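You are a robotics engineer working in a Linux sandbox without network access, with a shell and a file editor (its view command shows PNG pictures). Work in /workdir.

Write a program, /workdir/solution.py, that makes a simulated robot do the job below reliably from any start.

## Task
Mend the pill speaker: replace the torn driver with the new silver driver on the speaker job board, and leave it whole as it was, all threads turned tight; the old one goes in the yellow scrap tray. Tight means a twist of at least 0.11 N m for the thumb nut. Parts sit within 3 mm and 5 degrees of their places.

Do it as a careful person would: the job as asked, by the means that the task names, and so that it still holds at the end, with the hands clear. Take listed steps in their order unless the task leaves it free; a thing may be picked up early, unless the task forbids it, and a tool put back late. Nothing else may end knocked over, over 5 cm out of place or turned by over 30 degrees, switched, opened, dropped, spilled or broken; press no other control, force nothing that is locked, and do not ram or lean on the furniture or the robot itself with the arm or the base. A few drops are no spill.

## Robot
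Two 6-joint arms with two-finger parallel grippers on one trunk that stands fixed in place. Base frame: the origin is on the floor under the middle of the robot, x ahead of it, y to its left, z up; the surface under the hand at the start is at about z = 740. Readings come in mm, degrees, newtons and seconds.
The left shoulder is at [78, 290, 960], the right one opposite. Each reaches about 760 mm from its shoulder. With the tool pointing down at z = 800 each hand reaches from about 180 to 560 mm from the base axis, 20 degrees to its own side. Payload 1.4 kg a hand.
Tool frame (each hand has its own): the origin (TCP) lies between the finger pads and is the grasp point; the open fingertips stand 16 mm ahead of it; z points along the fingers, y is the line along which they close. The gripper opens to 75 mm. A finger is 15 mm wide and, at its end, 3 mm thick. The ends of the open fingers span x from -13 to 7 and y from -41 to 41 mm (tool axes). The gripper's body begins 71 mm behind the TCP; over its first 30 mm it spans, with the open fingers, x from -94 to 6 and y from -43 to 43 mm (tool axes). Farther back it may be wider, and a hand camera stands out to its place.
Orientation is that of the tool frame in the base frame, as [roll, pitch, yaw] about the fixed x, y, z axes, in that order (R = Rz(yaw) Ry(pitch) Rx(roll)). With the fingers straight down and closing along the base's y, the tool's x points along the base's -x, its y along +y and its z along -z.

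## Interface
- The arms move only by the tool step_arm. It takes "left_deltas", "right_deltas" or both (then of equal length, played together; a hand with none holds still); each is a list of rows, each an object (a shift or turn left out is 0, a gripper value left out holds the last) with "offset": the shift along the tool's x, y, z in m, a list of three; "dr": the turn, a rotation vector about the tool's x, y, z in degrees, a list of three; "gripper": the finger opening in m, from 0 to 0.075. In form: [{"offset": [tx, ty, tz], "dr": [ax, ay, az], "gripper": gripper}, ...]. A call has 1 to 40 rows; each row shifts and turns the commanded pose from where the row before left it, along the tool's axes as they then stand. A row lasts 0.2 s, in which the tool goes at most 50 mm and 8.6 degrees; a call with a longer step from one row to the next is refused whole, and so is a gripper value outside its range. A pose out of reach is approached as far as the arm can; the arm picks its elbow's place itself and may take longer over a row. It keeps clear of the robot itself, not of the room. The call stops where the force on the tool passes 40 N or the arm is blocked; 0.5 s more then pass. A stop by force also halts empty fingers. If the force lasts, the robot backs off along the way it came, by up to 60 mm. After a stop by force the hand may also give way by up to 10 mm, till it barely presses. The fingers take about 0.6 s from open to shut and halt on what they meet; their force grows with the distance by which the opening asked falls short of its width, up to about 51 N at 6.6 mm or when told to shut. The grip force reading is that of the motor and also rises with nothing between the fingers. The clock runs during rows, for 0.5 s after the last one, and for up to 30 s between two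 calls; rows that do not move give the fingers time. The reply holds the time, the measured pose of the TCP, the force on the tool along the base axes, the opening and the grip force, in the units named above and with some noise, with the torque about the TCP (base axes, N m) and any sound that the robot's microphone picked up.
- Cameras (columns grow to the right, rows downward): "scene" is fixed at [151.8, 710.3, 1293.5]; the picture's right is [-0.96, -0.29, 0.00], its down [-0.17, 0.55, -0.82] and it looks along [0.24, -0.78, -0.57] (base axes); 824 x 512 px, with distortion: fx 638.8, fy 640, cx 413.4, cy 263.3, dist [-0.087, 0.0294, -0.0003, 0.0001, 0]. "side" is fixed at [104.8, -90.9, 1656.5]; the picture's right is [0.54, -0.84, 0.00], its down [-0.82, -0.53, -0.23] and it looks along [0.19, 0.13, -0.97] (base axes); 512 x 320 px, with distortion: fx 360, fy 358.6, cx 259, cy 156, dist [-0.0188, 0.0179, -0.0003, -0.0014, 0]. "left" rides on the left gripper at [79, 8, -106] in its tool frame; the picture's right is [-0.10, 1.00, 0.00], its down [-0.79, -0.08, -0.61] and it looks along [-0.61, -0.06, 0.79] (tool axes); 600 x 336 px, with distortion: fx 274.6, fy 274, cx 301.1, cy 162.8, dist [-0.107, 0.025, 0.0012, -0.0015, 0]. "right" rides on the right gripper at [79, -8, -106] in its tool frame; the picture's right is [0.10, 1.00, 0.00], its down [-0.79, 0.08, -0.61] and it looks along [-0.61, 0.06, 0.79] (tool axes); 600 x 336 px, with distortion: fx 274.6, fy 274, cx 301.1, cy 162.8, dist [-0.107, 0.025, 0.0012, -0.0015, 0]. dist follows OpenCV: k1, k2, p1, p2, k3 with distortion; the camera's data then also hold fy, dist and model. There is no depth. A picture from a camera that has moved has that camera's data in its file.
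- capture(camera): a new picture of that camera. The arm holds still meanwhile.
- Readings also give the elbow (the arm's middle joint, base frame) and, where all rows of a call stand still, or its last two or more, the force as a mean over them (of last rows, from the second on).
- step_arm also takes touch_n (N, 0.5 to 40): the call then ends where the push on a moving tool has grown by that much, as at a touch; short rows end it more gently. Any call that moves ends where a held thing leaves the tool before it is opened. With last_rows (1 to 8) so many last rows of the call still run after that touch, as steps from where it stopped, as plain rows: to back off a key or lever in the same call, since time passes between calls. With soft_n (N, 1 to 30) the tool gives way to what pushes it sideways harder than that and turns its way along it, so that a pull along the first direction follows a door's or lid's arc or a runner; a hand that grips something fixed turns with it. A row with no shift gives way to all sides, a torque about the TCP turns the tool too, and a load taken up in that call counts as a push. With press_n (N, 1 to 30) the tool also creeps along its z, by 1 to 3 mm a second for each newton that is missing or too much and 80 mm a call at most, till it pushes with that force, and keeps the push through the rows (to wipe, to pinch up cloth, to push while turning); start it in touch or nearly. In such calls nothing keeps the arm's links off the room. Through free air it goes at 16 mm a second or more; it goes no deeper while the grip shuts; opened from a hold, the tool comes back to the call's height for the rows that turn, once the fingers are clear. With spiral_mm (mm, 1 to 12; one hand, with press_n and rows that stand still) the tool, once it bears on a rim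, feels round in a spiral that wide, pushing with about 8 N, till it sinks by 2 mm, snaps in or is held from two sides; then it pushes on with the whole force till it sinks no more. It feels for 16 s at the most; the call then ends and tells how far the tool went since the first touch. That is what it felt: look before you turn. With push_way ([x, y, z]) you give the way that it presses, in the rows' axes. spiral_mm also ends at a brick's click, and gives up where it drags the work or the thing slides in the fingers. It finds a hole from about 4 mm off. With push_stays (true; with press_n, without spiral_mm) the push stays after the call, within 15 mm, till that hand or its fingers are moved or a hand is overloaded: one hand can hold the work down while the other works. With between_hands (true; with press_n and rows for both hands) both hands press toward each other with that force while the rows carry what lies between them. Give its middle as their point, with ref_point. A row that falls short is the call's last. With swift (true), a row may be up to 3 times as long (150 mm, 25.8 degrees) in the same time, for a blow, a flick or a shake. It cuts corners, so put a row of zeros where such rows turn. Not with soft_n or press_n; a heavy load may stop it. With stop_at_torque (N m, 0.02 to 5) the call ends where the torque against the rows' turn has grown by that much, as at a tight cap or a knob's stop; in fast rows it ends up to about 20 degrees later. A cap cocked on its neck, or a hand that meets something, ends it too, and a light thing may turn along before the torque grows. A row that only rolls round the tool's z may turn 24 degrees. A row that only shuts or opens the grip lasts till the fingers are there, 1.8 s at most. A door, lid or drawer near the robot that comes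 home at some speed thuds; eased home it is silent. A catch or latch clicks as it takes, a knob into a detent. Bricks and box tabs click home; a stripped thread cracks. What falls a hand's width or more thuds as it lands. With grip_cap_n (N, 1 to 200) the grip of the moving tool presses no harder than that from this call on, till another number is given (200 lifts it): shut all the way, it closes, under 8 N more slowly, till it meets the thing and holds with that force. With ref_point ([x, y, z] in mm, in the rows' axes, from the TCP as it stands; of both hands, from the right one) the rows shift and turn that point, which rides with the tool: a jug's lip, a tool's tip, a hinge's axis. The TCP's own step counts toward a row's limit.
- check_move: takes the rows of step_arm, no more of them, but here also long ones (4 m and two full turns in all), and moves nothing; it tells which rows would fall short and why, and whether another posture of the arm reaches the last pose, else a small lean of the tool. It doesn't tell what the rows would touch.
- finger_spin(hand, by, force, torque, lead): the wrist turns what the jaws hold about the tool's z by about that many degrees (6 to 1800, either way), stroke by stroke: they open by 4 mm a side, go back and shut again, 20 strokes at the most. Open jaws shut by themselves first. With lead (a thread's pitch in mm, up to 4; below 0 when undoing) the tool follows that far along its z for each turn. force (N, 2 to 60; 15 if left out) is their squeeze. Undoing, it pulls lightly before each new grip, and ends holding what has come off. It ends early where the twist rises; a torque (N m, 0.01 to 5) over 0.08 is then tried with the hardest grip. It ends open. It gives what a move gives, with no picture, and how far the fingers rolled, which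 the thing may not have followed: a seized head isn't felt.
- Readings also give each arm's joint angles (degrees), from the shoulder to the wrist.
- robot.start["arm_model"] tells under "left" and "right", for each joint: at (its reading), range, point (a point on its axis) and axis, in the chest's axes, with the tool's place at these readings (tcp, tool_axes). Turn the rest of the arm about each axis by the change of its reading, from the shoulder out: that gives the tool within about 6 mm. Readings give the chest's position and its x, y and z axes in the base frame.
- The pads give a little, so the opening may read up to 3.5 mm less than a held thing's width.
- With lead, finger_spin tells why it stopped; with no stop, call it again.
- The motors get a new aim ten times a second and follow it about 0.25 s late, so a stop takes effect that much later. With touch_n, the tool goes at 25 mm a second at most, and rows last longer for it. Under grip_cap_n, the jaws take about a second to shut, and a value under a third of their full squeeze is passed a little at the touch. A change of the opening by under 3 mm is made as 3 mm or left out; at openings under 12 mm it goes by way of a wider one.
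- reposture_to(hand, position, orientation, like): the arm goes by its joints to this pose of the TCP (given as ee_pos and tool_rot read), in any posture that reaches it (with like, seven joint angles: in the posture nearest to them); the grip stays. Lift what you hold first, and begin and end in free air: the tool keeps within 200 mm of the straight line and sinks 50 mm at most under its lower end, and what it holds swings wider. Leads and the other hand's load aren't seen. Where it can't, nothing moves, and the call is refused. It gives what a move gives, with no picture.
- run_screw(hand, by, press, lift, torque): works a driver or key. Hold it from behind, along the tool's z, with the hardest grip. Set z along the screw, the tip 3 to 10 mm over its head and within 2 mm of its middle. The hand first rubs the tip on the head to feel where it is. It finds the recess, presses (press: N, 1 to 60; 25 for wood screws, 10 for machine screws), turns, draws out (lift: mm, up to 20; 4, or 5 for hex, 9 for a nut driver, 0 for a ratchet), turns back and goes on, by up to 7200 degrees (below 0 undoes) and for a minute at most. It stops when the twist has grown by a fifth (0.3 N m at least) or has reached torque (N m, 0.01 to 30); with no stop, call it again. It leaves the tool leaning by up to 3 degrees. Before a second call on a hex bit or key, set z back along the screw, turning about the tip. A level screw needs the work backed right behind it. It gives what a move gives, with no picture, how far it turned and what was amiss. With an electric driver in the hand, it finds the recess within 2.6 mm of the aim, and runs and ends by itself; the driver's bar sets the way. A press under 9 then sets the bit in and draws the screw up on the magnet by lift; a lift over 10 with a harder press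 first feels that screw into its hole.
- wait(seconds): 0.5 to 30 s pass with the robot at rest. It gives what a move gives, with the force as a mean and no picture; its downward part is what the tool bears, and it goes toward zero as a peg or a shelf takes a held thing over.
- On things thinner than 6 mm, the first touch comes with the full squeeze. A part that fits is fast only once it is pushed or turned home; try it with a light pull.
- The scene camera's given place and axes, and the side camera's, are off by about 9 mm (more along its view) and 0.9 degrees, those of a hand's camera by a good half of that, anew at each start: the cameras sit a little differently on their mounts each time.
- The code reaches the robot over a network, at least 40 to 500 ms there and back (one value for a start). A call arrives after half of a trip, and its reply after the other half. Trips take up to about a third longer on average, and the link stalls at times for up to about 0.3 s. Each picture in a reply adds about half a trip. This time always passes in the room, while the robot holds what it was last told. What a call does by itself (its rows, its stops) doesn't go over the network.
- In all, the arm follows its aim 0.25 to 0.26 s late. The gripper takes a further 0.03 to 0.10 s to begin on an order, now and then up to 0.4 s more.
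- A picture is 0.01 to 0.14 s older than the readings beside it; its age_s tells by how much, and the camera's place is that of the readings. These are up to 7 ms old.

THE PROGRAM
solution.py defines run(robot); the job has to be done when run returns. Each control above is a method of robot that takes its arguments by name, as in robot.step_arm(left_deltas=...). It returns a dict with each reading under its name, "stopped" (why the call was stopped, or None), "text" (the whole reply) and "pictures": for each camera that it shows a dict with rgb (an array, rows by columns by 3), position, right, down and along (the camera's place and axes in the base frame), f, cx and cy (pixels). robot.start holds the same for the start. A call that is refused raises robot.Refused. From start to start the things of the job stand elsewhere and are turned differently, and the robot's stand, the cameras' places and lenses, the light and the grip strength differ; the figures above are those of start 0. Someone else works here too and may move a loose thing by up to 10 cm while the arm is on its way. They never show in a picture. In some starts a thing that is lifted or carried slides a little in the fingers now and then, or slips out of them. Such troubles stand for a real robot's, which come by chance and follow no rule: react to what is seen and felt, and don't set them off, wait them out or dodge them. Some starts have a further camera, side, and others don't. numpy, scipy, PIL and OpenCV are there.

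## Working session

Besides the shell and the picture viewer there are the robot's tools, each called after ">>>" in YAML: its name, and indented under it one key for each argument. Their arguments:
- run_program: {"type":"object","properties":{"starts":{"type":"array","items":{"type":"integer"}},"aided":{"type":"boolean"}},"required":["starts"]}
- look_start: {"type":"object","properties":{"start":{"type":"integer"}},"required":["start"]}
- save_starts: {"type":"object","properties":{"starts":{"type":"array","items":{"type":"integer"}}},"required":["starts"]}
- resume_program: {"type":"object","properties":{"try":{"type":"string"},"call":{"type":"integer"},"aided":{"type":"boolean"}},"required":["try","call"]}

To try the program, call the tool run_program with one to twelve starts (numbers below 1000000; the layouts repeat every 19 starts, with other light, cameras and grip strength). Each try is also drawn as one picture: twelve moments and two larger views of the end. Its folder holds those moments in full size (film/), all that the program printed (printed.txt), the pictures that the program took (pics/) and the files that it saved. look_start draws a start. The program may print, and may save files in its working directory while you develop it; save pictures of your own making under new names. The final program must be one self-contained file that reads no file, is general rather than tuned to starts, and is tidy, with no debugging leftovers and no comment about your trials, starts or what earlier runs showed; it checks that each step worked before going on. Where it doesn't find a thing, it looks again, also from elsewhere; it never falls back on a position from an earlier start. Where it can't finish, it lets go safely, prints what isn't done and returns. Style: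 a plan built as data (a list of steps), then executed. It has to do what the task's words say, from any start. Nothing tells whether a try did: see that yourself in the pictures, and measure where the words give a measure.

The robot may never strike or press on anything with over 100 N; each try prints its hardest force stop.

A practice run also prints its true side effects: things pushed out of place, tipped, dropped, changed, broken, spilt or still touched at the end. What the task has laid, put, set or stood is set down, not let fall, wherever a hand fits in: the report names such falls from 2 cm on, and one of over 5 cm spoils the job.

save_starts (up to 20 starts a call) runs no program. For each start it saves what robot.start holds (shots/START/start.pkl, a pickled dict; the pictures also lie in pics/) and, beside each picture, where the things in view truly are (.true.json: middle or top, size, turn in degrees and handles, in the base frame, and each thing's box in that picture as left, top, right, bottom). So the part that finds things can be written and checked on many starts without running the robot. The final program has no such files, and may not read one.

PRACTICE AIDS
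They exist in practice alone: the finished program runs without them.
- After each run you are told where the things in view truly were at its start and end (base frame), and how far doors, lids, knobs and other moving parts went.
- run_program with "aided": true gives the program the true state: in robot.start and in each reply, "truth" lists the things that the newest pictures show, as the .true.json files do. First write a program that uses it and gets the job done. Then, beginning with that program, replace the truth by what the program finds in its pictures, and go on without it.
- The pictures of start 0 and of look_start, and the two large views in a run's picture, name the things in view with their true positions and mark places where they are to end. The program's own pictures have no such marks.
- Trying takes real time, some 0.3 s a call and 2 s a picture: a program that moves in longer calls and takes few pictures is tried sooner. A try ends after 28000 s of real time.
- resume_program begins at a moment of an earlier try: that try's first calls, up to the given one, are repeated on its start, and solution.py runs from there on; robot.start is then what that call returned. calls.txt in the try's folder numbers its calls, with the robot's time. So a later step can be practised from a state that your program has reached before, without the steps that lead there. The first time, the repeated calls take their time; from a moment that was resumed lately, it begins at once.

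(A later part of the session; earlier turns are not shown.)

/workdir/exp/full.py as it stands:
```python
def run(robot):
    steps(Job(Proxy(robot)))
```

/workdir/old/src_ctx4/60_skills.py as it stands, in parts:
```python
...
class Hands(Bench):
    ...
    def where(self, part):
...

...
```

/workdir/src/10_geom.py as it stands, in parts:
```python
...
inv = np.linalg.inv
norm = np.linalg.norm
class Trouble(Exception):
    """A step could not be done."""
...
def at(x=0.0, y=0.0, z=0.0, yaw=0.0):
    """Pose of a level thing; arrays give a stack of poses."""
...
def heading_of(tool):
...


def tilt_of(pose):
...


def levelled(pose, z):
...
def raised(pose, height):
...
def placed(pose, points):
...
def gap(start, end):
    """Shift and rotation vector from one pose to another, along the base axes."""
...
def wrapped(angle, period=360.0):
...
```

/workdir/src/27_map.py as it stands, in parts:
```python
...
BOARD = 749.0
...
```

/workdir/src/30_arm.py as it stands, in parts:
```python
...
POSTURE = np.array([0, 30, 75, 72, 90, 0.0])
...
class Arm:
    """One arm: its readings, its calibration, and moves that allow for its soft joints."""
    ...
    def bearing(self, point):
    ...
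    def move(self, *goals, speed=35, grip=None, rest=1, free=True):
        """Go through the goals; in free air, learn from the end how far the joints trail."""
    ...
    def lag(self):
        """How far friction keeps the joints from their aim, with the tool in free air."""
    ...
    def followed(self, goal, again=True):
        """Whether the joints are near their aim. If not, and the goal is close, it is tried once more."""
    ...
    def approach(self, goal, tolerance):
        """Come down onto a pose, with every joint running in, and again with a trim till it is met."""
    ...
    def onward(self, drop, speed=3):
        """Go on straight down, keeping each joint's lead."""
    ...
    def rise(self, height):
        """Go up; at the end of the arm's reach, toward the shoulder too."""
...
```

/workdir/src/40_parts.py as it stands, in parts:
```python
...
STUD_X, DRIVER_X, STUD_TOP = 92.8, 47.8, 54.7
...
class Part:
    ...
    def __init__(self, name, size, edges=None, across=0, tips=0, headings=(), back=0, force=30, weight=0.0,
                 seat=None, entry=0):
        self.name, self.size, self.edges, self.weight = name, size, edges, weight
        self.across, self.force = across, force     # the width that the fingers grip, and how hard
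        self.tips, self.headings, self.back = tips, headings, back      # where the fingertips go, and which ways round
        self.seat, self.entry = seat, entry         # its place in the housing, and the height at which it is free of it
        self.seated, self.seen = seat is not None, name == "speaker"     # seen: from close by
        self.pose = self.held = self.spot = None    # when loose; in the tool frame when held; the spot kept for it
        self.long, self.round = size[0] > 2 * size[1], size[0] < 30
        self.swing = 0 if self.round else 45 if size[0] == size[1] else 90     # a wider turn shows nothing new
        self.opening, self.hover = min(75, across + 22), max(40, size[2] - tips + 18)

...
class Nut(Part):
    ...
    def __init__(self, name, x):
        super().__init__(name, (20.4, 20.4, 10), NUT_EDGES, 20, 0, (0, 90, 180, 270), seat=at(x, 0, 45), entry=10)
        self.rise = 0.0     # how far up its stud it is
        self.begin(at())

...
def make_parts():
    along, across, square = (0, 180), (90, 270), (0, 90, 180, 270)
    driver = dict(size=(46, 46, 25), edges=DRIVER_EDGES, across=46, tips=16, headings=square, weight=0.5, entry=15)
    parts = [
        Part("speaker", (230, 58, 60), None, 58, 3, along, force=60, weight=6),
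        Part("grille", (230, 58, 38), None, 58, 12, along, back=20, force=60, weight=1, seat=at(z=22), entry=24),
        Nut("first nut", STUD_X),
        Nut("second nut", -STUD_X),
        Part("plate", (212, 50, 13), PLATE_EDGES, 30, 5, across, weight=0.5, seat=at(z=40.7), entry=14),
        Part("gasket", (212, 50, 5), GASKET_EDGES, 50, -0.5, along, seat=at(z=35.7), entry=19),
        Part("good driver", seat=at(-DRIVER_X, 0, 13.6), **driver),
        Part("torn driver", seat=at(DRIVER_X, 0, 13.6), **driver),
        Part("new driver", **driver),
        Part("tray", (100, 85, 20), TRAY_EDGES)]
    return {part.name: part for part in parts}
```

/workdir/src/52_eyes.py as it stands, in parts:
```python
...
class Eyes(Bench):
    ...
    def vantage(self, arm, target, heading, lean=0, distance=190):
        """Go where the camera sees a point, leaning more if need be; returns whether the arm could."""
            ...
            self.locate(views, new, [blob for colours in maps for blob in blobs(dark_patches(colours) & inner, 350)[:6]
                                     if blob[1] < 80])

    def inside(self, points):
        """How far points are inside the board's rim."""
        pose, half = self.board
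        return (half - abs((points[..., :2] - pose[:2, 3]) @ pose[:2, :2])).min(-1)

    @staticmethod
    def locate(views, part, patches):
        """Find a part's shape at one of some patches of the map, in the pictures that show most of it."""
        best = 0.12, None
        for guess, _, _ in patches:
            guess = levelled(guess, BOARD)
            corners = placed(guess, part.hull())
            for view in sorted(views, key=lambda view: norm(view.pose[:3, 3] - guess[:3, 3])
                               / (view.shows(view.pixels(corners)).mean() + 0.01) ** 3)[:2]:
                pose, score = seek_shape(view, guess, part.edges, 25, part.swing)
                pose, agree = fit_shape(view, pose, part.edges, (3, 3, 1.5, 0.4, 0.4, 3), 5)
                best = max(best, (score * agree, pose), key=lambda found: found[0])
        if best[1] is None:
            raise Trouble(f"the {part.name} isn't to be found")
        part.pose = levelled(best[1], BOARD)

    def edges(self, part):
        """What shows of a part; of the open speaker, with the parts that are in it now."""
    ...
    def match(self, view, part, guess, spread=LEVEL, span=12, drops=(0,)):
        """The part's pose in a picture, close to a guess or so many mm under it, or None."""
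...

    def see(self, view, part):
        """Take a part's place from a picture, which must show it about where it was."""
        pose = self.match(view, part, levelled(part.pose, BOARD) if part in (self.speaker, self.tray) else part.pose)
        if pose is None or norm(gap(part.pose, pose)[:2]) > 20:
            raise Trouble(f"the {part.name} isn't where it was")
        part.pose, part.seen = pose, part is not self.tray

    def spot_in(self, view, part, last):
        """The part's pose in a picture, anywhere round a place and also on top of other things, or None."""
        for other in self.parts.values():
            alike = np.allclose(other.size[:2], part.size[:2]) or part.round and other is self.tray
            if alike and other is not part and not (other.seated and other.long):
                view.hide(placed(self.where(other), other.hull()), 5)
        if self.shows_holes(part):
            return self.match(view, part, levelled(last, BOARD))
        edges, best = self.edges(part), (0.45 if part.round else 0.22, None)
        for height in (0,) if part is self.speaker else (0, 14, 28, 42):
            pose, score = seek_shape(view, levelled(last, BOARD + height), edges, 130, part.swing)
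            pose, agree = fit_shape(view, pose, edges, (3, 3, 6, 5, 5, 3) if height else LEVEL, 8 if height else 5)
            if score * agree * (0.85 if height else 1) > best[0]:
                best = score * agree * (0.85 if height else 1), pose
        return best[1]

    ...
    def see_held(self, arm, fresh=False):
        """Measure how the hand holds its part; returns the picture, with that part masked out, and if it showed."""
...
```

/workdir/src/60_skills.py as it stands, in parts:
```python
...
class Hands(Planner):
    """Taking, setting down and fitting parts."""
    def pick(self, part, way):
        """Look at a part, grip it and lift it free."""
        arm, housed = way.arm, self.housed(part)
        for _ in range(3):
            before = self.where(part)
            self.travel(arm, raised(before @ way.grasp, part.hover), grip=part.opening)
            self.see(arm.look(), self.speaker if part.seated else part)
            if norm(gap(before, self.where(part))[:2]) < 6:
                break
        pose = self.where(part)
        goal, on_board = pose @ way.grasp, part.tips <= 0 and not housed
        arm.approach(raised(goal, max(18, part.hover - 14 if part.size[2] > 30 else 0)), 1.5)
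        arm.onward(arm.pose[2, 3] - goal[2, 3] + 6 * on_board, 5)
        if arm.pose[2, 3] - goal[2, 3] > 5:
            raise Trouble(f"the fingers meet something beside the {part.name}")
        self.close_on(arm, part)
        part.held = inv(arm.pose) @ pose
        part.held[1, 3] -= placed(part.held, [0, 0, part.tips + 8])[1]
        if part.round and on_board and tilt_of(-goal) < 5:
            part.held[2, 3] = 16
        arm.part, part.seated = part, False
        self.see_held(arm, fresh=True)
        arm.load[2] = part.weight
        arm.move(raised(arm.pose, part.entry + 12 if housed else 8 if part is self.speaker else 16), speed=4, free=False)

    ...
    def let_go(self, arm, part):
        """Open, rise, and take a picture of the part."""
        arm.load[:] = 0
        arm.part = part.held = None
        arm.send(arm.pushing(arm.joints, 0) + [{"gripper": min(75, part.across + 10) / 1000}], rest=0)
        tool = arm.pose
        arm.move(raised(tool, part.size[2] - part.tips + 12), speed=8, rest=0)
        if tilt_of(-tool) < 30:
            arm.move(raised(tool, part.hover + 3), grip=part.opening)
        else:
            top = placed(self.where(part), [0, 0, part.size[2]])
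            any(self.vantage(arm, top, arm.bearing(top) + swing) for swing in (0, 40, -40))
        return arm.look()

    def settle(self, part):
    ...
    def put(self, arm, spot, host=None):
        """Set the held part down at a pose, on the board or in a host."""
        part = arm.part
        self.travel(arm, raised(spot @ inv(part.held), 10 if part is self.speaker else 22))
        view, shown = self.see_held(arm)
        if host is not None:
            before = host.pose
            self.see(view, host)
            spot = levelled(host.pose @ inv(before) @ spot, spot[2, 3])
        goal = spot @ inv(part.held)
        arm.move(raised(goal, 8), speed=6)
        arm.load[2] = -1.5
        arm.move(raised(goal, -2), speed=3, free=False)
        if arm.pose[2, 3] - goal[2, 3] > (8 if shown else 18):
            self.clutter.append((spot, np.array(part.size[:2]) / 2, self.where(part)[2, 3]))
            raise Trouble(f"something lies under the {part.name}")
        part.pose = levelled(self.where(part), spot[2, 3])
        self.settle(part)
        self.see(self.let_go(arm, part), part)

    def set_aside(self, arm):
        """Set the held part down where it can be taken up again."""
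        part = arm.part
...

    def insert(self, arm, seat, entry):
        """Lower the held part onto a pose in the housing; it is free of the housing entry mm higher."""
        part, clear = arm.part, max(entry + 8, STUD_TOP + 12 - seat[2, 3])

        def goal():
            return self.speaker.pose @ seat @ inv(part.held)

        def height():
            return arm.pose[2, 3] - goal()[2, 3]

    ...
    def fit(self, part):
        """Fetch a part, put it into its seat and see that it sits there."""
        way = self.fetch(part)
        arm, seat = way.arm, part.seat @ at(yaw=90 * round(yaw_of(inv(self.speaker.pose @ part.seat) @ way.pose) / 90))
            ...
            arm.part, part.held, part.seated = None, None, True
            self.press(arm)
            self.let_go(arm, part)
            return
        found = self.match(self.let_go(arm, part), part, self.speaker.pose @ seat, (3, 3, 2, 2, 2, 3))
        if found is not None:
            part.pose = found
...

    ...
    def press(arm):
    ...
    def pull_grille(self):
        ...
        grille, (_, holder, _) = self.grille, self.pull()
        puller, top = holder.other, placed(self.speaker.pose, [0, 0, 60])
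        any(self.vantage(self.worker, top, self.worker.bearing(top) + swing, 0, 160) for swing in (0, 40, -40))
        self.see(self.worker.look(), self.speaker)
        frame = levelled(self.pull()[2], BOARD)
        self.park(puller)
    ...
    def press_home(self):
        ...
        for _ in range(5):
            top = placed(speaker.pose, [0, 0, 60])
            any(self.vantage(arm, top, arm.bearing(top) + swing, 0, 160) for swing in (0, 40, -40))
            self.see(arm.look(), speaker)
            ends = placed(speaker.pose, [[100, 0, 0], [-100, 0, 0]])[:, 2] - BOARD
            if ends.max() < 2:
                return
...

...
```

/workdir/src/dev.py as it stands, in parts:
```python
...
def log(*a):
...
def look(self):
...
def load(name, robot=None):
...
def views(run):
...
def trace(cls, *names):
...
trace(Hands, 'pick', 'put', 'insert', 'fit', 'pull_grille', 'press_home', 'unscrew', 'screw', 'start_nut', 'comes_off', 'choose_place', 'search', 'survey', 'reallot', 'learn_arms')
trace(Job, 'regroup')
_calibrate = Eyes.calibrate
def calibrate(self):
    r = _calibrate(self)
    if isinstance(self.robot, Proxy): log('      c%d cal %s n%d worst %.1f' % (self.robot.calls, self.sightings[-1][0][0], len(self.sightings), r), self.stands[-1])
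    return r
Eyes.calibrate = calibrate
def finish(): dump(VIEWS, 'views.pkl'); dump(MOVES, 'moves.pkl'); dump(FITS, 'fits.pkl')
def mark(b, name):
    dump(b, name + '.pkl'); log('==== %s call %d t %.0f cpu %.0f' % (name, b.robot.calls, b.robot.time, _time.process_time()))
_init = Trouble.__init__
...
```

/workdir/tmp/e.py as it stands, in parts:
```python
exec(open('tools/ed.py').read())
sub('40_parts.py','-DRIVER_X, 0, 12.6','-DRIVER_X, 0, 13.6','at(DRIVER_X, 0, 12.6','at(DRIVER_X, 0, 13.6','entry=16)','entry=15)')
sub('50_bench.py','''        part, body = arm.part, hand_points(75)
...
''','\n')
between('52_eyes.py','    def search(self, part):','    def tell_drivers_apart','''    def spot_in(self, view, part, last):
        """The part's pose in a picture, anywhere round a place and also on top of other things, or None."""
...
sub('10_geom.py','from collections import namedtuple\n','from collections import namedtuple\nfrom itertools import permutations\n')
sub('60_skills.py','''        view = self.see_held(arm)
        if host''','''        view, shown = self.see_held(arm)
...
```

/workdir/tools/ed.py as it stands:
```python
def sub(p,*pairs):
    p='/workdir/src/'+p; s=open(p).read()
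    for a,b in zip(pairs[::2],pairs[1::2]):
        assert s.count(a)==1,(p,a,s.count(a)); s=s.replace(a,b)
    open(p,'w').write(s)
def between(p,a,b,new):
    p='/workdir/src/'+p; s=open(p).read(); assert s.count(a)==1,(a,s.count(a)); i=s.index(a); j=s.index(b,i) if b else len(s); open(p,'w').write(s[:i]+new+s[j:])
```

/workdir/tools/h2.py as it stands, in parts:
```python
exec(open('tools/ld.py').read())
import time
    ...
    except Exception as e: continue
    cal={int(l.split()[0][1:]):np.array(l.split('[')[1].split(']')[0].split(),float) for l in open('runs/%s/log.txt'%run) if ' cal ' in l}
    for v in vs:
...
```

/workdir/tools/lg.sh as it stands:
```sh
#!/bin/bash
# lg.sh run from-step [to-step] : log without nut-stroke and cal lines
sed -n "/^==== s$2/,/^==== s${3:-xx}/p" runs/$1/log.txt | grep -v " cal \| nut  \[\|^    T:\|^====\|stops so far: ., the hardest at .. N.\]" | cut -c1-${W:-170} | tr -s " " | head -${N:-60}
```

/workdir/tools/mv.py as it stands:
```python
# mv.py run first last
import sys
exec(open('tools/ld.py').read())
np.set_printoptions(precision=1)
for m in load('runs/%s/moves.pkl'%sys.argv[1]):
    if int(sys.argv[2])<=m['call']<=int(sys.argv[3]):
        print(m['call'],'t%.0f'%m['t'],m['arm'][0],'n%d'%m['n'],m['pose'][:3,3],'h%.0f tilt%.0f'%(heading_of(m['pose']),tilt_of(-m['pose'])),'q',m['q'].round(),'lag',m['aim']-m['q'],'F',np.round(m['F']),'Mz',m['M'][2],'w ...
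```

View /workdir/tmp/a.png

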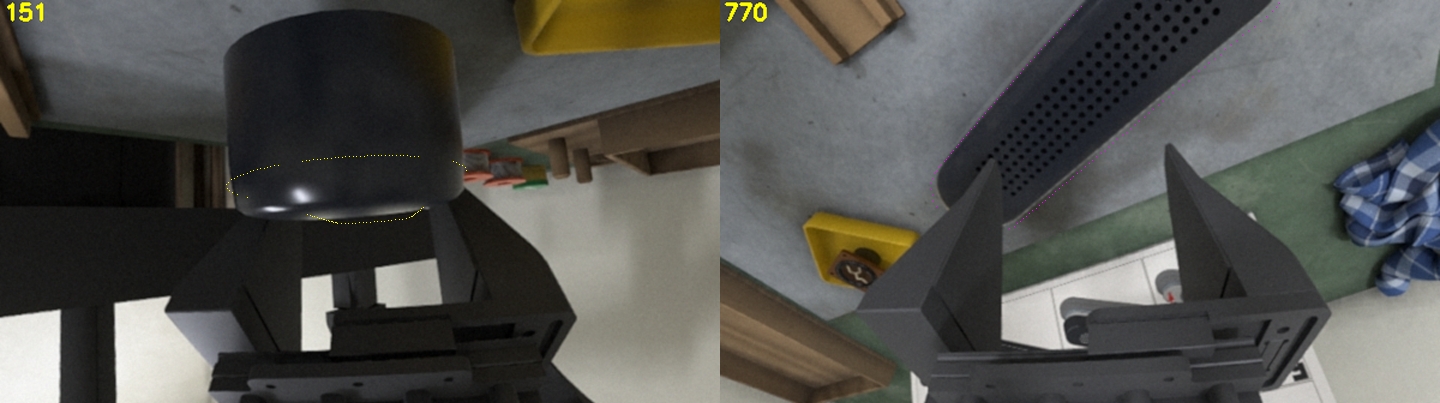

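```bash
cd /workdir && cat > tools/al.py <<'E'
# true misalignment at the last held view before each insertion
import sys
exec(open('tools/ld.py').read())
np.set_printoptions(precision=1)
for run in sys.argv[1:]:
    vs={v.call:v for v in views(run)}; L=open('runs/%s/log.txt'%run).read().split('\n')
    for i,l in enumerate(L):
        if l.startswith('  insert'):
            H=[]
            for m in L[i+1:i+30]:
                if not m.startswith(('      c','   !')): break
                if '(held)' in m and ' speaker' not in m: H.append(m)
            for m in H[1::2]:
                c=int(m.split()[0][1:]); name=m.split('(held)')[0].split()[-1]; T=vs[c].truth
                h=[t for t in T if 'housing' in t['name']]; p=sorted([t for t in T if name in t['name'] and 'centre' in t],key=lambda t:-t['centre'][2])
                if not h or not p: continue
                h,p=h[0],p[0]; Hs=at(*h['centre'][:2],0,h['yaw']); d=placed(inv(Hs),p['centre'])[:2]
                f=np.sign(np.cos(np.radians(heading_of(vs[c].tool)-h['yaw']+(90 if name=='plate' else 0))))
                if name in('nut','driver'): d[0]-=np.sign(d[0])*(STUD_X if name=='nut' else DRIVER_X)
                print(run,c,name,d*f,'yaw %.0f'%wrapped(p['yaw']-h['yaw'],90),'tilt',p['tilt'],'d',m.split(' d ')[1].replace('  ',' '))
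E
python tools/al.py 034_start2 034_start4 033_start0 033_start5 033_start11 033_start18 2>&1 | cut -c1-150 | head -40
```

```text
034_start2 379 driver [-0.5  0.7] yaw 0 tilt 0 d [-0.2 0.1 0. -1.4 -0.5 0.9] ag 0.54
034_start2 399 gasket [ 0.5 -2.2] yaw 0 tilt 1 d [-0.3 0.8 -0.2 0. -0.3 0.3] ag 0.81
034_start2 485 gasket [-1.2 -0.7] yaw 0 tilt 1 d [-0.2 1.2 0.4 0.3 -0.1 0.1] ag 0.82
034_start2 574 gasket [-0.2 -1. ] yaw 0 tilt 2 d [-0.2 1.2 0.4 0.4 -0.3 0.1] ag 0.82
034_start2 594 plate [ 1.  -0.2] yaw 0 tilt 1 d [ 0.2 -0. -0.2 0. -0.2 -0. ] ag 0.77
034_start2 614 nut [0.2 0.4] yaw 30 tilt 2 d [ 0.1 -0. -0.4 0.  0. -0. ] ag 0.88
034_start2 674 nut [ 0.3 -0.1] yaw -3 tilt 0 d [ 0.  0. -0.6 -0.  0. -0. ] ag 0.92
034_start2 757 grille [ 1.  -0.3] yaw 0 tilt 0 d [-0.1 0.  0.  0.  0.1 -0. ] ag 0.00
034_start4 432 driver [ 3.2 -0.1] yaw 1 tilt 1 d [-0.1 -0.7 2.8 2.6 0.2 0.2] ag 0.67
034_start4 506 gasket [-3.   1.9] yaw 0 tilt 0 d [ 0.  0.8 0.3 0.2 -0.  0.1] ag 0.84
034_start4 531 plate [1. 0.] yaw 0 tilt 1 d [ 0.1 0. -0.1 0.  0.1 0. ] ag 0.82
034_start4 554 nut [-1.2 -0.6] yaw 15 tilt 0 d [ 0.1 -0.1 -0.1 0.  0. -0. ] ag 0.92
034_start4 619 nut [ 1.7 -1.8] yaw 43 tilt 0 d [-0.  0. -0.2 -0. -0. -0. ] ag 0.84
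034_start4 678 grille [0.9 1.1] yaw 0 tilt 0 d [ 0. 0. 0. 0. 0. -0.] ag 0.00
033_start0 386 driver [1.8 0.6] yaw 1 tilt 5 d [-0.  0.9 0.2 -3.  0.2 0.3] ag 0.67
033_start5 320 driver [-0.2 -0.3] yaw 0 tilt 0 d [-0.1 0.3 0.3 0.3 0.2 -0.1] ag 0.77
033_start5 338 gasket [-0. -1.] yaw 0 tilt 1 d [ 0.2 -0.7 -1.1 -0.1 -0.3 -0. ] ag 0.78
033_start5 364 plate [1.1 2. ] yaw 0 tilt 1 d [ 0. -0.1 0.  0.  0. -0. ] ag 0.79
033_start5 386 nut [-1.1  3.3] yaw 19 tilt 0 d [ 0. 0. -0. -0. 0. -0.] ag 0.84
033_start5 451 nut [-1.8 -1. ] yaw -26 tilt 0 d [-0.  0.1 -0.4 -0.  0. -0. ] ag 0.76
033_start11 330 driver [ 1.6 -1.3] yaw 1 tilt 4 d [-0.6 2.1 1.6 -1.7 -0.5 -0.1] ag 0.61
```

```bash
cd /workdir && python - <<'E'
exec(open('tools/ed.py').read())
between('60_skills.py','            self.see_held(arm)\n            arm.onward(height() + 3)','            arm.load[2] = part.weight\n            arm.move(raised(arm.pose, 15)','''            planned = goal()
            self.see_held(arm)
            if norm(gap(planned, goal())[:2]) > 2:
                arm.approach(raised(goal(), entry + 4), 0.5)
            arm.onward(height() + 3)
            for radius in (0, 1.2, 2.2, 3.2):
                if height() > part.slack:
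                    self.wiggle(arm, raised(goal(), height()), radius)
            if height() < part.slack:
                return
''')
sub('60_skills.py','''    def insert(self, arm, seat, entry):
''','''    @staticmethod
    def wiggle(arm, middle, radius):
        """Push the held part down lightly while it circles; the ends of a long one also swing to and fro."""
        angles = np.linspace(0, 4 * np.pi if arm.part.long else 2 * np.pi, 1 if not radius else 25 if arm.part.long else 13)
        swings = np.degrees(radius / STUD_X) * np.sin(1.5 * angles) * arm.part.long
        arm.load[2] = arm.part.weight - 3
        arm.move(*at(radius * np.cos(angles), radius * np.sin(angles)) @ middle @ at(yaw=swings), speed=3, free=False)

    def insert(self, arm, seat, entry):
''',
'''        arm.move(raised(tool, part.size[2] - part.tips + 12), speed=8, rest=0)
        if tilt_of(-tool) < 30:
            arm.move(raised(tool, part.hover + 3), grip=part.opening)
        else:
            top = placed(self.where(part), [0, 0, part.size[2]])
            any(self.vantage(arm, top, arm.bearing(top) + swing) for swing in (0, 40, -40))
        return arm.look()
''','''        arm.move(raised(tool, part.size[2] - part.tips + 12), speed=8, rest=0)
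        arm.move(raised(tool, part.hover + 3), grip=part.opening)
''','''        """Open, rise, and take a picture of the part."""''','''        """Ease the push, open and rise."""''',
'''        self.see(self.let_go(arm, part), part)
''','''        self.let_go(arm, part)
        if not self.sees(arm.look(), part):
            self.visit(arm, part)
''',
'''            self.press(arm)
            self.let_go(arm, part)
            return
        found = self.match(self.let_go(arm, part), part, self.speaker.pose @ seat, (3, 3, 2, 2, 2, 3))
''','''            self.press(arm)
            return self.let_go(arm, part)
        self.let_go(arm, part)
        found = self.match(arm.look(), part, self.speaker.pose @ seat, (3, 3, 2, 2, 2, 3))
''',
'''        puller, top = holder.other, placed(self.speaker.pose, [0, 0, 60])
        any(self.vantage(self.worker, top, self.worker.bearing(top) + swing, 0, 160) for swing in (0, 40, -40))
        self.see(self.worker.look(), self.speaker)
''','''        puller = holder.other
        self.visit(self.worker, self.speaker)
''',
'''            top = placed(speaker.pose, [0, 0, 60])
            any(self.vantage(arm, top, arm.bearing(top) + swing, 0, 160) for swing in (0, 40, -40))
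            self.see(arm.look(), speaker)
''','''            self.visit(arm, speaker)
''')
between('52_eyes.py','    def see(self, view, part):','    def spot_in(','''    def sees(self, view, part):
        """Take a part's place from a picture, if that shows it about where it was."""
        pose = self.match(view, part, levelled(part.pose, BOARD) if part in (self.speaker, self.tray) else part.pose)
        if pose is None or norm(gap(part.pose, pose)[:2]) > 20:
            return False
        part.pose, part.seen = pose, part is not self.tray
        return True

    def see(self, view, part):
        if not self.sees(view, part):
            raise Trouble(f"the {part.name} isn't where it was")

    def visit(self, arm, part):
        """Go and see a part from above, if need be from several sides."""
        top = placed(part.pose, [0, 0, part.size[2]])
        if not any(self.vantage(arm, top, arm.bearing(top) + swing, 0, 170) and self.sees(arm.look(), part)
                   for swing in (0, 40, -40, 80, -80)):
            raise Trouble(f"the {part.name} isn't where it was")

''')
sub('40_parts.py','''seat=None, entry=0):''','''seat=None, entry=0, slack=0):''',
'''        self.seated, self.seen''','''        self.slack = slack                          # it has gone in if it is no higher than this over its place
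        self.seated, self.seen''',
'''seat=at(x, 0, 45), entry=10)''','''seat=at(x, 0, 45), entry=10,
                         slack=2.5)''',
'''weight=0.5, entry=15)''','''weight=0.5,
                  entry=15, slack=7)''',
'''weight=1, seat=at(z=22), entry=24)''','''weight=1, seat=at(z=22), entry=24,
             slack=12)''','''seat=at(z=40.7), entry=14)''','''seat=at(z=40.7), entry=14, slack=5)''','''seat=at(z=35.7), entry=19)''','''seat=at(z=35.7), entry=19, slack=4.5)''')
sub('dev.py',"trace(Job, 'regroup')","""trace(Job, 'regroup')
_wiggle = Hands.wiggle
def wiggle(arm, middle, radius):
    z = arm.pose[2, 3]; _wiggle(arm, middle, radius); log('      c%d wiggle %.1f dz %.1f' % (arm.robot.calls, radius, arm.pose[2, 3] - z))
Hands.wiggle = staticmethod(wiggle)
_reset = Arm.reset
def reset(self):
    if not self.unsure: log('      c%d reset %s lag' % (self.robot.calls, self.side), self.lag())
    _reset(self)
Arm.reset = reset""")
E
sed -n '/def insert/,/def fit/p' src/60_skills.py; python tools/build.py exp/full.py
```

```text
    def insert(self, arm, seat, entry):
        """Lower the held part onto a pose in the housing; it is free of the housing entry mm higher."""
        part, clear = arm.part, max(entry + 8, STUD_TOP + 12 - seat[2, 3])

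        def goal():
            return self.speaker.pose @ seat @ inv(part.held)

        def height():
            return arm.pose[2, 3] - goal()[2, 3]

        for _ in range(4):
            hover = raised(goal(), clear)
            if abs(wrapped(heading_of(hover) - yaw_of(self.speaker.pose), 180)) < 45 and not part.round:
                aside = max((hover @ at(-10, side * 62, -10) for side in (1, -1)), key=lambda pose: arm.solve(pose)[1])
            else:
                aside = hover @ at(-16 - part.size[1] / 2, 0, -10)
            self.travel(arm, aside)
            view, shown = self.see_held(arm)
            if not shown:
                raise Trouble(f"the {part.name} has moved in the fingers")
            self.see(view, self.speaker)
            arm.move(raised(goal(), clear + 5), speed=15)
            arm.approach(raised(goal(), entry + 4), 0.5)
            planned = goal()
            self.see_held(arm)
            if norm(gap(planned, goal())[:2]) > 2:
                arm.approach(raised(goal(), entry + 4), 0.5)
            arm.onward(height() + 3)
            for radius in (0, 1.2, 2.2, 3.2):
                if height() > part.slack:
                    self.wiggle(arm, raised(goal(), height()), radius)
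            if height() < part.slack:
                return
            arm.load[2] = part.weight
            arm.move(raised(arm.pose, 15), speed=5, free=False)
        raise Trouble(f"the {part.name} doesn't go into its place")

    def fit(self, part):
```

>>> run_program:
  starts: [1,3,6,7]
  aided: true

```text
start 1: the program ran to its end; ended at 281 s after 140 calls; force stops 0; side effects: none; picture: runs/038_start1/film.png
truly, at the start (base frame, mm): pill speaker housing middle [526.0, 89.0, 776.0], turned -63.0 degrees; silver driver middle [494.0, 327.0, 762.0], turned -148.0 degrees; pill speaker grille middle [526.0, 89.0, 790.0], turned -63.0 degrees; yellow scrap tray top [521.0, -138.0, 753.0], turned 90.0 degrees; parts rest middle [368.0, 98.0, 756.0], turned -90.0 degrees; solder reel middle [331.0, -290.0, 754.0], turned -85.0 degrees; speaker job board middle [463.0, 98.0, 744.0], turned -90.0 degrees; scrap tray middle [521.0, -138.0, 759.0], turned -90.0 degrees; solder reel middle [331.0, -376.0, 754.0], turned -94.0 degrees; flux tin middle [331.0, -460.0, 755.0], turned -90.0 degrees; wooden caddy middle [571.0, -380.0, 762.0], turned -90.0 degrees
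truly, at the end (base frame, mm): pill speaker housing middle [501.0, 180.0, 776.0], turned -106.0 degrees; silver driver middle [494.0, 327.0, 762.0], turned -148.0 degrees; pill speaker grille middle [501.0, 180.0, 790.0], turned -106.0 degrees; yellow scrap tray top [521.0, -138.0, 753.0], turned 90.0 degrees; solder reel middle [331.0, -290.0, 754.0], turned -85.0 degrees; solder reel middle [331.0, -376.0, 754.0], turned -94.0 degrees; parts rest middle [368.0, 98.0, 756.0], turned -90.0 degrees; flux tin middle [331.0, -460.0, 755.0], turned -90.0 degrees; speaker job board middle [463.0, 98.0, 744.0], turned -90.0 degrees; scrap tray middle [521.0, -138.0, 759.0], turned -90.0 degrees; wooden caddy middle [571.0, -380.0, 762.0], turned -90.0 degrees
    trouble: the right camera doesn't find the grille
    trouble: the right camera doesn't find the grille
    trouble: the job board isn't to be found
FAILED at 3 bring the speaker within reach of both arms call 140

start 3: the program ran to its end; ended at 220 s after 110 calls; force stops 0; side effects: none; picture: runs/038_start3/film.png
truly, at the start (base frame, mm): pill speaker housing middle [501.0, 98.0, 776.0], turned -69.0 degrees; silver driver middle [461.0, 424.0, 762.0], turned -14.0 degrees; pill speaker grille middle [501.0, 98.0, 790.0], turned -69.0 degrees; yellow scrap tray top [509.0, -87.0, 753.0], turned 89.0 degrees; parts rest middle [358.0, 151.0, 756.0], turned -91.0 degrees; speaker job board middle [453.0, 149.0, 744.0], turned -91.0 degrees; solder reel middle [331.0, -240.0, 754.0], turned -85.0 degrees; scrap tray middle [509.0, -87.0, 759.0], turned -91.0 degrees; solder reel middle [331.0, -326.0, 754.0], turned -94.0 degrees; flux tin middle [331.0, -410.0, 755.0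], turned -90.0 degrees
truly, at the end (base frame, mm): pill speaker housing middle [501.0, 98.0, 776.0], turned -69.0 degrees; silver driver middle [461.0, 424.0, 762.0], turned -14.0 degrees; pill speaker grille middle [501.0, 98.0, 790.0], turned -69.0 degrees; yellow scrap tray top [509.0, -87.0, 753.0], turned 89.0 degrees; speaker job board middle [453.0, 149.0, 744.0], turned -91.0 degrees; parts rest middle [358.0, 151.0, 756.0], turned -91.0 degrees; scrap tray middle [509.0, -87.0, 759.0], turned -91.0 degrees; solder reel middle [331.0, -326.0, 754.0], turned -94.0 degrees; solder reel middle [331.0, -240.0, 754.0], turned -85.0 degrees; flux tin middle [331.0, -410.0, 755.0], turned -90.0 degrees; speaker leaflet middle [766.0, 167.0, 873.0], turned -94.0 degrees; wooden caddy middle [571.0, -330.0, 762.0], turned -90.0 degrees
    trouble: the fingers meet something beside the speaker
    trouble: the fingers meet something beside the speaker
    trouble: the fingers meet something beside the speaker
FAILED at 3 bring the speaker within reach of both arms call 110

start 6: the program ran to its end; ended at 340 s after 154 calls; force stops 0; side effects: none; picture: runs/038_start6/film.png
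truly, at the start (base frame, mm): pill speaker housing middle [521.0, 153.0, 776.0], turned -102.0 degrees; silver driver middle [417.0, 238.0, 762.0], turned -165.0 degrees; pill speaker grille middle [521.0, 153.0, 790.0], turned -102.0 degrees; yellow scrap tray top [521.0, -95.0, 753.0], turned 90.0 degrees; parts rest middle [366.0, 140.0, 756.0], turned -90.0 degrees; speaker job board middle [461.0, 140.0, 744.0], turned -90.0 degrees; solder reel middle [331.0, -240.0, 754.0], turned -85.0 degrees; scrap tray middle [521.0, -95.0, 759.0], turned -90.0 degrees; solder reel middle [331.0, -326.0, 754.0], turned -94.0 degrees
truly, at the end (base frame, mm): pill speaker housing middle [483.0, 175.0, 776.0], turned -105.0 degrees; silver driver middle [417.0, 238.0, 762.0], turned -165.0 degrees; pill speaker grille middle [483.0, 175.0, 790.0], turned -105.0 degrees; yellow scrap tray top [521.0, -95.0, 753.0], turned 90.0 degrees; speaker job board middle [461.0, 140.0, 744.0], turned -90.0 degrees; parts rest middle [366.0, 140.0, 756.0], turned -90.0 degrees; scrap tray middle [521.0, -95.0, 759.0], turned -90.0 degrees; speaker leaflet middle [776.0, 129.0, 873.0], turned -91.0 degrees; solder reel middle [331.0, -240.0, 754.0], turned -85.0 degrees
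    trouble: the right camera doesn't find the grille
    trouble: the right camera doesn't find the grille
    trouble: the right camera doesn't find the grille
FAILED at 3 bring the speaker within reach of both arms call 154

start 7: the program ran to its end; ended at 506 s after 253 calls; force stops 0; side effects: pill case is still touched; pill grille is still touched; picture: runs/038_start7/film.png
truly, at the start (base frame, mm): pill speaker housing middle [375.0, 89.0, 776.0], turned -95.0 degrees; silver driver middle [279.0, 300.0, 762.0], turned -154.0 degrees; pill speaker grille middle [375.0, 89.0, 790.0], turned -95.0 degrees; yellow scrap tray top [298.0, -128.0, 753.0], turned 173.0 degrees; scrap tray middle [298.0, -128.0, 759.0], turned -7.0 degrees; parts rest middle [217.0, 50.0, 756.0], turned -90.0 degrees; speaker job board middle [312.0, 50.0, 744.0], turned -90.0 degrees; solder reel middle [181.0, -340.0, 754.0], turned -85.0 degrees; speaker leaflet middle [611.0, 50.0, 873.0], turned -85.0 degrees; blue cloth middle [597.0, 384.0, 762.0], its own corners [[616.0, 322.0, 741.0], [536.0, 291.0, 758.0], [568.0, 447.0, 741.0], [738.0, 339.0, 760.0]], 19% lying open; solder reel middle [181.0, -426.0, 754.0], turned -94.0 degrees
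truly, at the end (base frame, mm): pill speaker housing middle [341.0, 37.0, 776.0], turned -120.0 degrees; silver driver middle [279.0, 300.0, 762.0], turned -154.0 degrees; pill speaker grille middle [341.0, 37.0, 790.0], turned -120.0 degrees; yellow scrap tray top [298.0, -128.0, 753.0], turned 173.0 degrees; speaker job board middle [312.0, 50.0, 744.0], turned -90.0 degrees; parts rest middle [217.0, 50.0, 756.0], turned -90.0 degrees; scrap tray middle [298.0, -128.0, 759.0], turned -7.0 degrees; speaker leaflet middle [611.0, 50.0, 873.0], turned -85.0 degrees; solder reel middle [181.0, -340.0, 754.0], turned -85.0 degrees; blue cloth middle [597.0, 384.0, 762.0], its own corners [[616.0, 322.0, 741.0], [536.0, 291.0, 758.0], [568.0, 447.0, 741.0], [738.0, 339.0, 760.0]], 19% lying open
    trouble: the arms stopped in row 2 (left hand): the arm was blocked (arm near the other arm)
    trouble: the arms stopped in row 4 (left hand): the arm was blocked (arm near the other arm)
    trouble: the arms stopped in row 4 (left hand): the arm was blocked (arm near the other arm)
FAILED at 4 pull the grille off call 253
```

```bash
cd /workdir && for s in 1 3 6; do echo "--- $s"; grep " cal " runs/038_start$s/log.txt | awk '{printf "%s/%s ", $3 $4,$6}' | cut -c1-400; echo; N=24 tools/lg.sh 038_start$s 02; done; python tools/mv.py 038_start3 55 66 | cut -c1-210
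```

```text
--- 1
ln1/0.4 ln2/0.7 ln3/0.9 ln4/1.1 ln5/1.7 ln6/1.9 ln7/2.5 ln8/3.2 ln9/3.0 ln10/2.9 ln11/3.1 ln12/3.4 ln13/3.6 ln14/3.7 rn15/3.7 rn16/3.7 ln10/2.9 ln11/3.0 ln12/3.3 ln13/3.5 ln14/3.6 rn15/3.6 rn16/3.6 

# find the board, the tray and the new driver
 ! 49 step_arm None ["left joints allow a turn about the tool's z of: [130.0, -120.0]"]
 ! 51 step_arm None ["left joints allow a turn about the tool's z of: [120.0, -120.0]"]
 ! 53 step_arm None ["left joints allow a turn about the tool's z of: [160.0, -80.0]"]
 ! 55 step_arm None ["left joints allow a turn about the tool's z of: [170.0, -70.0]"]
 ! 57 step_arm None ["left joints allow a turn about the tool's z of: [120.0, -120.0]"]
# bring the speaker within reach of both arms
 choose_place c58 t102
 -> [504.5 179.1] 74 worker left holder left cpu 26.3
 pick c58 t102 speaker left ease 16
 ! 59 step_arm None ["left joints allow a turn about the tool's z of: [80.0, -160.0]"]
 c60 l speaker [526.5 89.7 748.1] 116.9 d [-0.3 -0.3 -0.9 0. 0.3 -0.2] ag 0.00
 ! 61 step_arm None ["left joints allow a turn about the tool's z of: [80.0, -160.0]"]
 ! 62 step_arm None ["left joints allow a turn about the tool's z of: [80.0, -160.0]"]
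 ! 63 step_arm None ["left joints allow a turn about the tool's z of: [80.0, -160.0]"]
 ! 64 step_arm None ["left joints allow a turn about the tool's z of: [80.0, -160.0]"]
 ! 66 step_arm None ["left joints allow a turn about the tool's z of: [80.0, -160.0]"]
 put c66 t145 left [504.5 179.1 749. ] 74
 ! 67 step_arm None ["left joints allow a turn about the tool's z of: [20.0, -210.0]"]
 ! 69 step_arm None ["left joints allow a turn about the tool's z of: [20.0, -210.0]"]
 ! 70 step_arm None ["left joints allow a turn about the tool's z of: [20.0, -210.0]"]
 ! 71 step_arm None ["left joints allow a turn about the tool's z of: [20.0, -210.0]"]
 ! 72 step_arm None ["left joints allow a turn about the tool's z of: [20.0, -210.0]"]
 ! 73 step_arm None ["left joints allow a turn about the tool's z of: [20.0, -210.0]"]
--- 3
ln1/0.1 ln2/0.5 ln3/1.0 ln4/1.7 ln5/1.8 ln6/1.5 ln7/1.7 ln8/2.0 ln9/2.1 

# find the board, the tray and the new driver
 ! 49 step_arm None ["left joints allow a turn about the tool's z of: [120.0, -120.0]"]
 ! 51 step_arm None ["left joints allow a turn about the tool's z of: [120.0, -120.0]"]
 ! 53 step_arm None ["left joints allow a turn about the tool's z of: [150.0, -90.0]"]
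 ! 55 step_arm None ["left joints allow a turn about the tool's z of: [160.0, -80.0]"]
 ! 57 step_arm None ["left joints allow a turn about the tool's z of: [120.0, -120.0]"]
# bring the speaker within reach of both arms
 choose_place c58 t98
 -> [463.5 195. ] 88 worker left holder left cpu 11.4
 pick c58 t98 speaker left ease 14
 ! 59 step_arm None ["left joints allow a turn about the tool's z of: [70.0, -20.0]"]
 c60 l speaker [501. 97.3 749.2] 110.1 d [ 0.2 -0.3 0.2 -0. 0.1 -0.1] ag 0.00
 ! 61 step_arm None ["left joints allow a turn about the tool's z of: [70.0, -160.0]"]
 ! 62 step_arm None ["left joints allow a turn about the tool's z of: [70.0, -160.0]"]
 ! 63 step_arm None ["left joints allow a turn about the tool's z of: [70.0, -160.0]"]
 ! 64 step_arm None ["left joints allow a turn about the tool's z of: [70.0, -160.0]"]
 TROUBLE the fingers meet something beside the speaker @ <module>:75/get_ready:1805/carry_speaker:1538/pick:1458
 regroup c64 t123
 c64 reset left lag [ 0.1 0.1 0.5 -0.4 0.3 0.4]
 ! 66 step_arm None ["left joints allow a turn about the tool's z of: [70.0, -160.0]"]
 c66 reset right lag [ 0.2 0.4 -0.3 0.6 0.3 -0.1]
 ! 68 step_arm None ["left joints allow a turn about the tool's z of: [70.0, -20.0]"]
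 search c68 t128 speaker
 ! 69 step_arm None ["left joints allow a turn about the tool's z of: [120.0, -120.0]"]
--- 6
ln1/0.1 ln2/0.3 ln3/0.6 ln4/0.7 ln5/0.8 ln6/1.0 ln7/1.1 ln8/1.0 ln9/1.1 ln10/1.1 ln11/1.3 ln12/1.3 ln13/1.3 ln14/1.3 rn15/1.3 rn16/1.3 ln10/1.2 ln11/1.2 ln12/1.3 ln13/1.3 ln14/1.3 rn15/1.3 rn16/1.3 ln10/1.2 ln11/1.3 ln12/1.3 ln13/1.3 ln14/1.3 rn15/1.2 rn16/1.3 

# find the board, the tray and the new driver
 ! 49 step_arm None ["left joints allow a turn about the tool's z of: [120.0, -130.0]"]
 ! 51 step_arm None ["left joints allow a turn about the tool's z of: [120.0, -120.0]"]
 ! 53 step_arm None ["left joints allow a turn about the tool's z of: [150.0, -90.0]"]
 ! 55 step_arm None ["left joints allow a turn about the tool's z of: [160.0, -80.0]"]
 ! 57 step_arm None ["left joints allow a turn about the tool's z of: [120.0, -130.0]"]
# bring the speaker within reach of both arms
 choose_place c58 t117
 -> [489. 173.9] 75 worker left holder left cpu 20.9
 pick c58 t117 speaker left ease 20
 ! 59 step_arm None ["left joints allow a turn about the tool's z of: [30.0, -40.0]"]
 c60 l speaker [522.7 154.1 748.7] 78.9 d [-0.4 0.4 -0.3 0.1 0.1 -0.1] ag 0.00
 ! 61 step_arm None ["left joints allow a turn about the tool's z of: [30.0, -40.0]"]
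 ! 62 step_arm None ["left joints allow a turn about the tool's z of: [30.0, -200.0]"]
 ! 63 step_arm None ["left joints allow a turn about the tool's z of: [30.0, -200.0]"]
 ! 65 step_arm None ["left joints allow a turn about the tool's z of: [30.0, -60.0]"]
 put c65 t154 left [489. 173.9 749. ] 75
 ! 66 step_arm None ["left joints allow a turn about the tool's z of: [30.0, -210.0]"]
 ! 68 step_arm None ["left joints allow a turn about the tool's z of: [30.0, -210.0]"]
 ! 69 step_arm None ["left joints allow a turn about the tool's z of: [30.0, -210.0]"]
 ! 70 step_arm None ["left joints allow a turn about the tool's z of: [30.0, -210.0]"]
 ! 71 step_arm None ["left joints allow a turn about the tool's z of: [30.0, -210.0]"]
 ! 72 step_arm None ["left joints allow a turn about the tool's z of: [30.0, -210.0]"]
 c73 l speaker [484.2 174.7 748.8] 75.4 d [ 0. 0. -0.2 0. 0.1 0.2] ag 0.00
55 t94 l n6 [265.  109.3 956.6] h-0 tilt5 q [36. 12. 96. 74. 86. 37.] lag [ 0.1 -1.3  1.   0.3 -0.7  0.6] F [ 6. -2.  1.] Mz -0.09 w 75.0 overview/travel/cross 
57 t98 l n13 [290.4  30.7 956.1] h-50 tilt15 q [50. 13. 93. 57. 89.  1.] lag [ 0.3 -1.4  1.  -1.  -0.5 -0.7] F [ 4. -3.  2.] Mz 0.06 w 75.0 overview/travel/cross 
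59 t112 l n10 [508.6  99.3 848.8] h-69 tilt2 q [ 27.  66.  33.  79.  89. -41.] lag [ 0.1 -0.7  1.   0.2  0.6 -0.7] F [ 3. -2. -0.] Mz 0.05 w 75.0 travel/cross 
61 t115 l n7 [500.5  99.  828.4] h-70 tilt0 q [ 28.  66.  36.  77.  89. -41.] lag [ 0.3 -1.5  1.1 -1.   0.7  0.7] F [ 6. -4.  0.] Mz -0.07 w 75.0 carry_speaker/pick/approach 
62 t118 l n7 [499.1  98.6 822.3] h-70 tilt1 q [ 28.  66.  38.  75.  89. -41.] lag [ 0.3 -1.6 -0.3 -0.1  0.7  0.9] F [ 8. -3. -1.] Mz -0.04 w 75.0 carry_speaker/pick/approach 
63 t120 l n7 [500.   97.2 827.6] h-70 tilt0 q [ 28.  66.  36.  77.  89. -41.] lag [ 0.2 -1.9  0.5 -0.7  0.4  0.6] F [ 9. -4. -1.] Mz -0.05 w 75.0 carry_speaker/pick/approach 
64 t123 l n12 [505.9  92.9 783.6] h-70 tilt2 q [ 28.  67.  46.  65.  89. -40.] lag [ 0.1  0.   0.4 -0.3  0.3  0.4] F [ 4. -2.  1.] Mz -0.05 w 75.0 carry_speaker/pick/onward 
66 t125 l n1 [506.   93.1 783.5] h-70 tilt2 q [ 28.  67.  46.  65.  89. -40.] lag [ 0.1  0.  -0.   0.   0.1  0.1] F [-0.  0. -1.] Mz 0.01 w 75.0 free_hands/grip 
```

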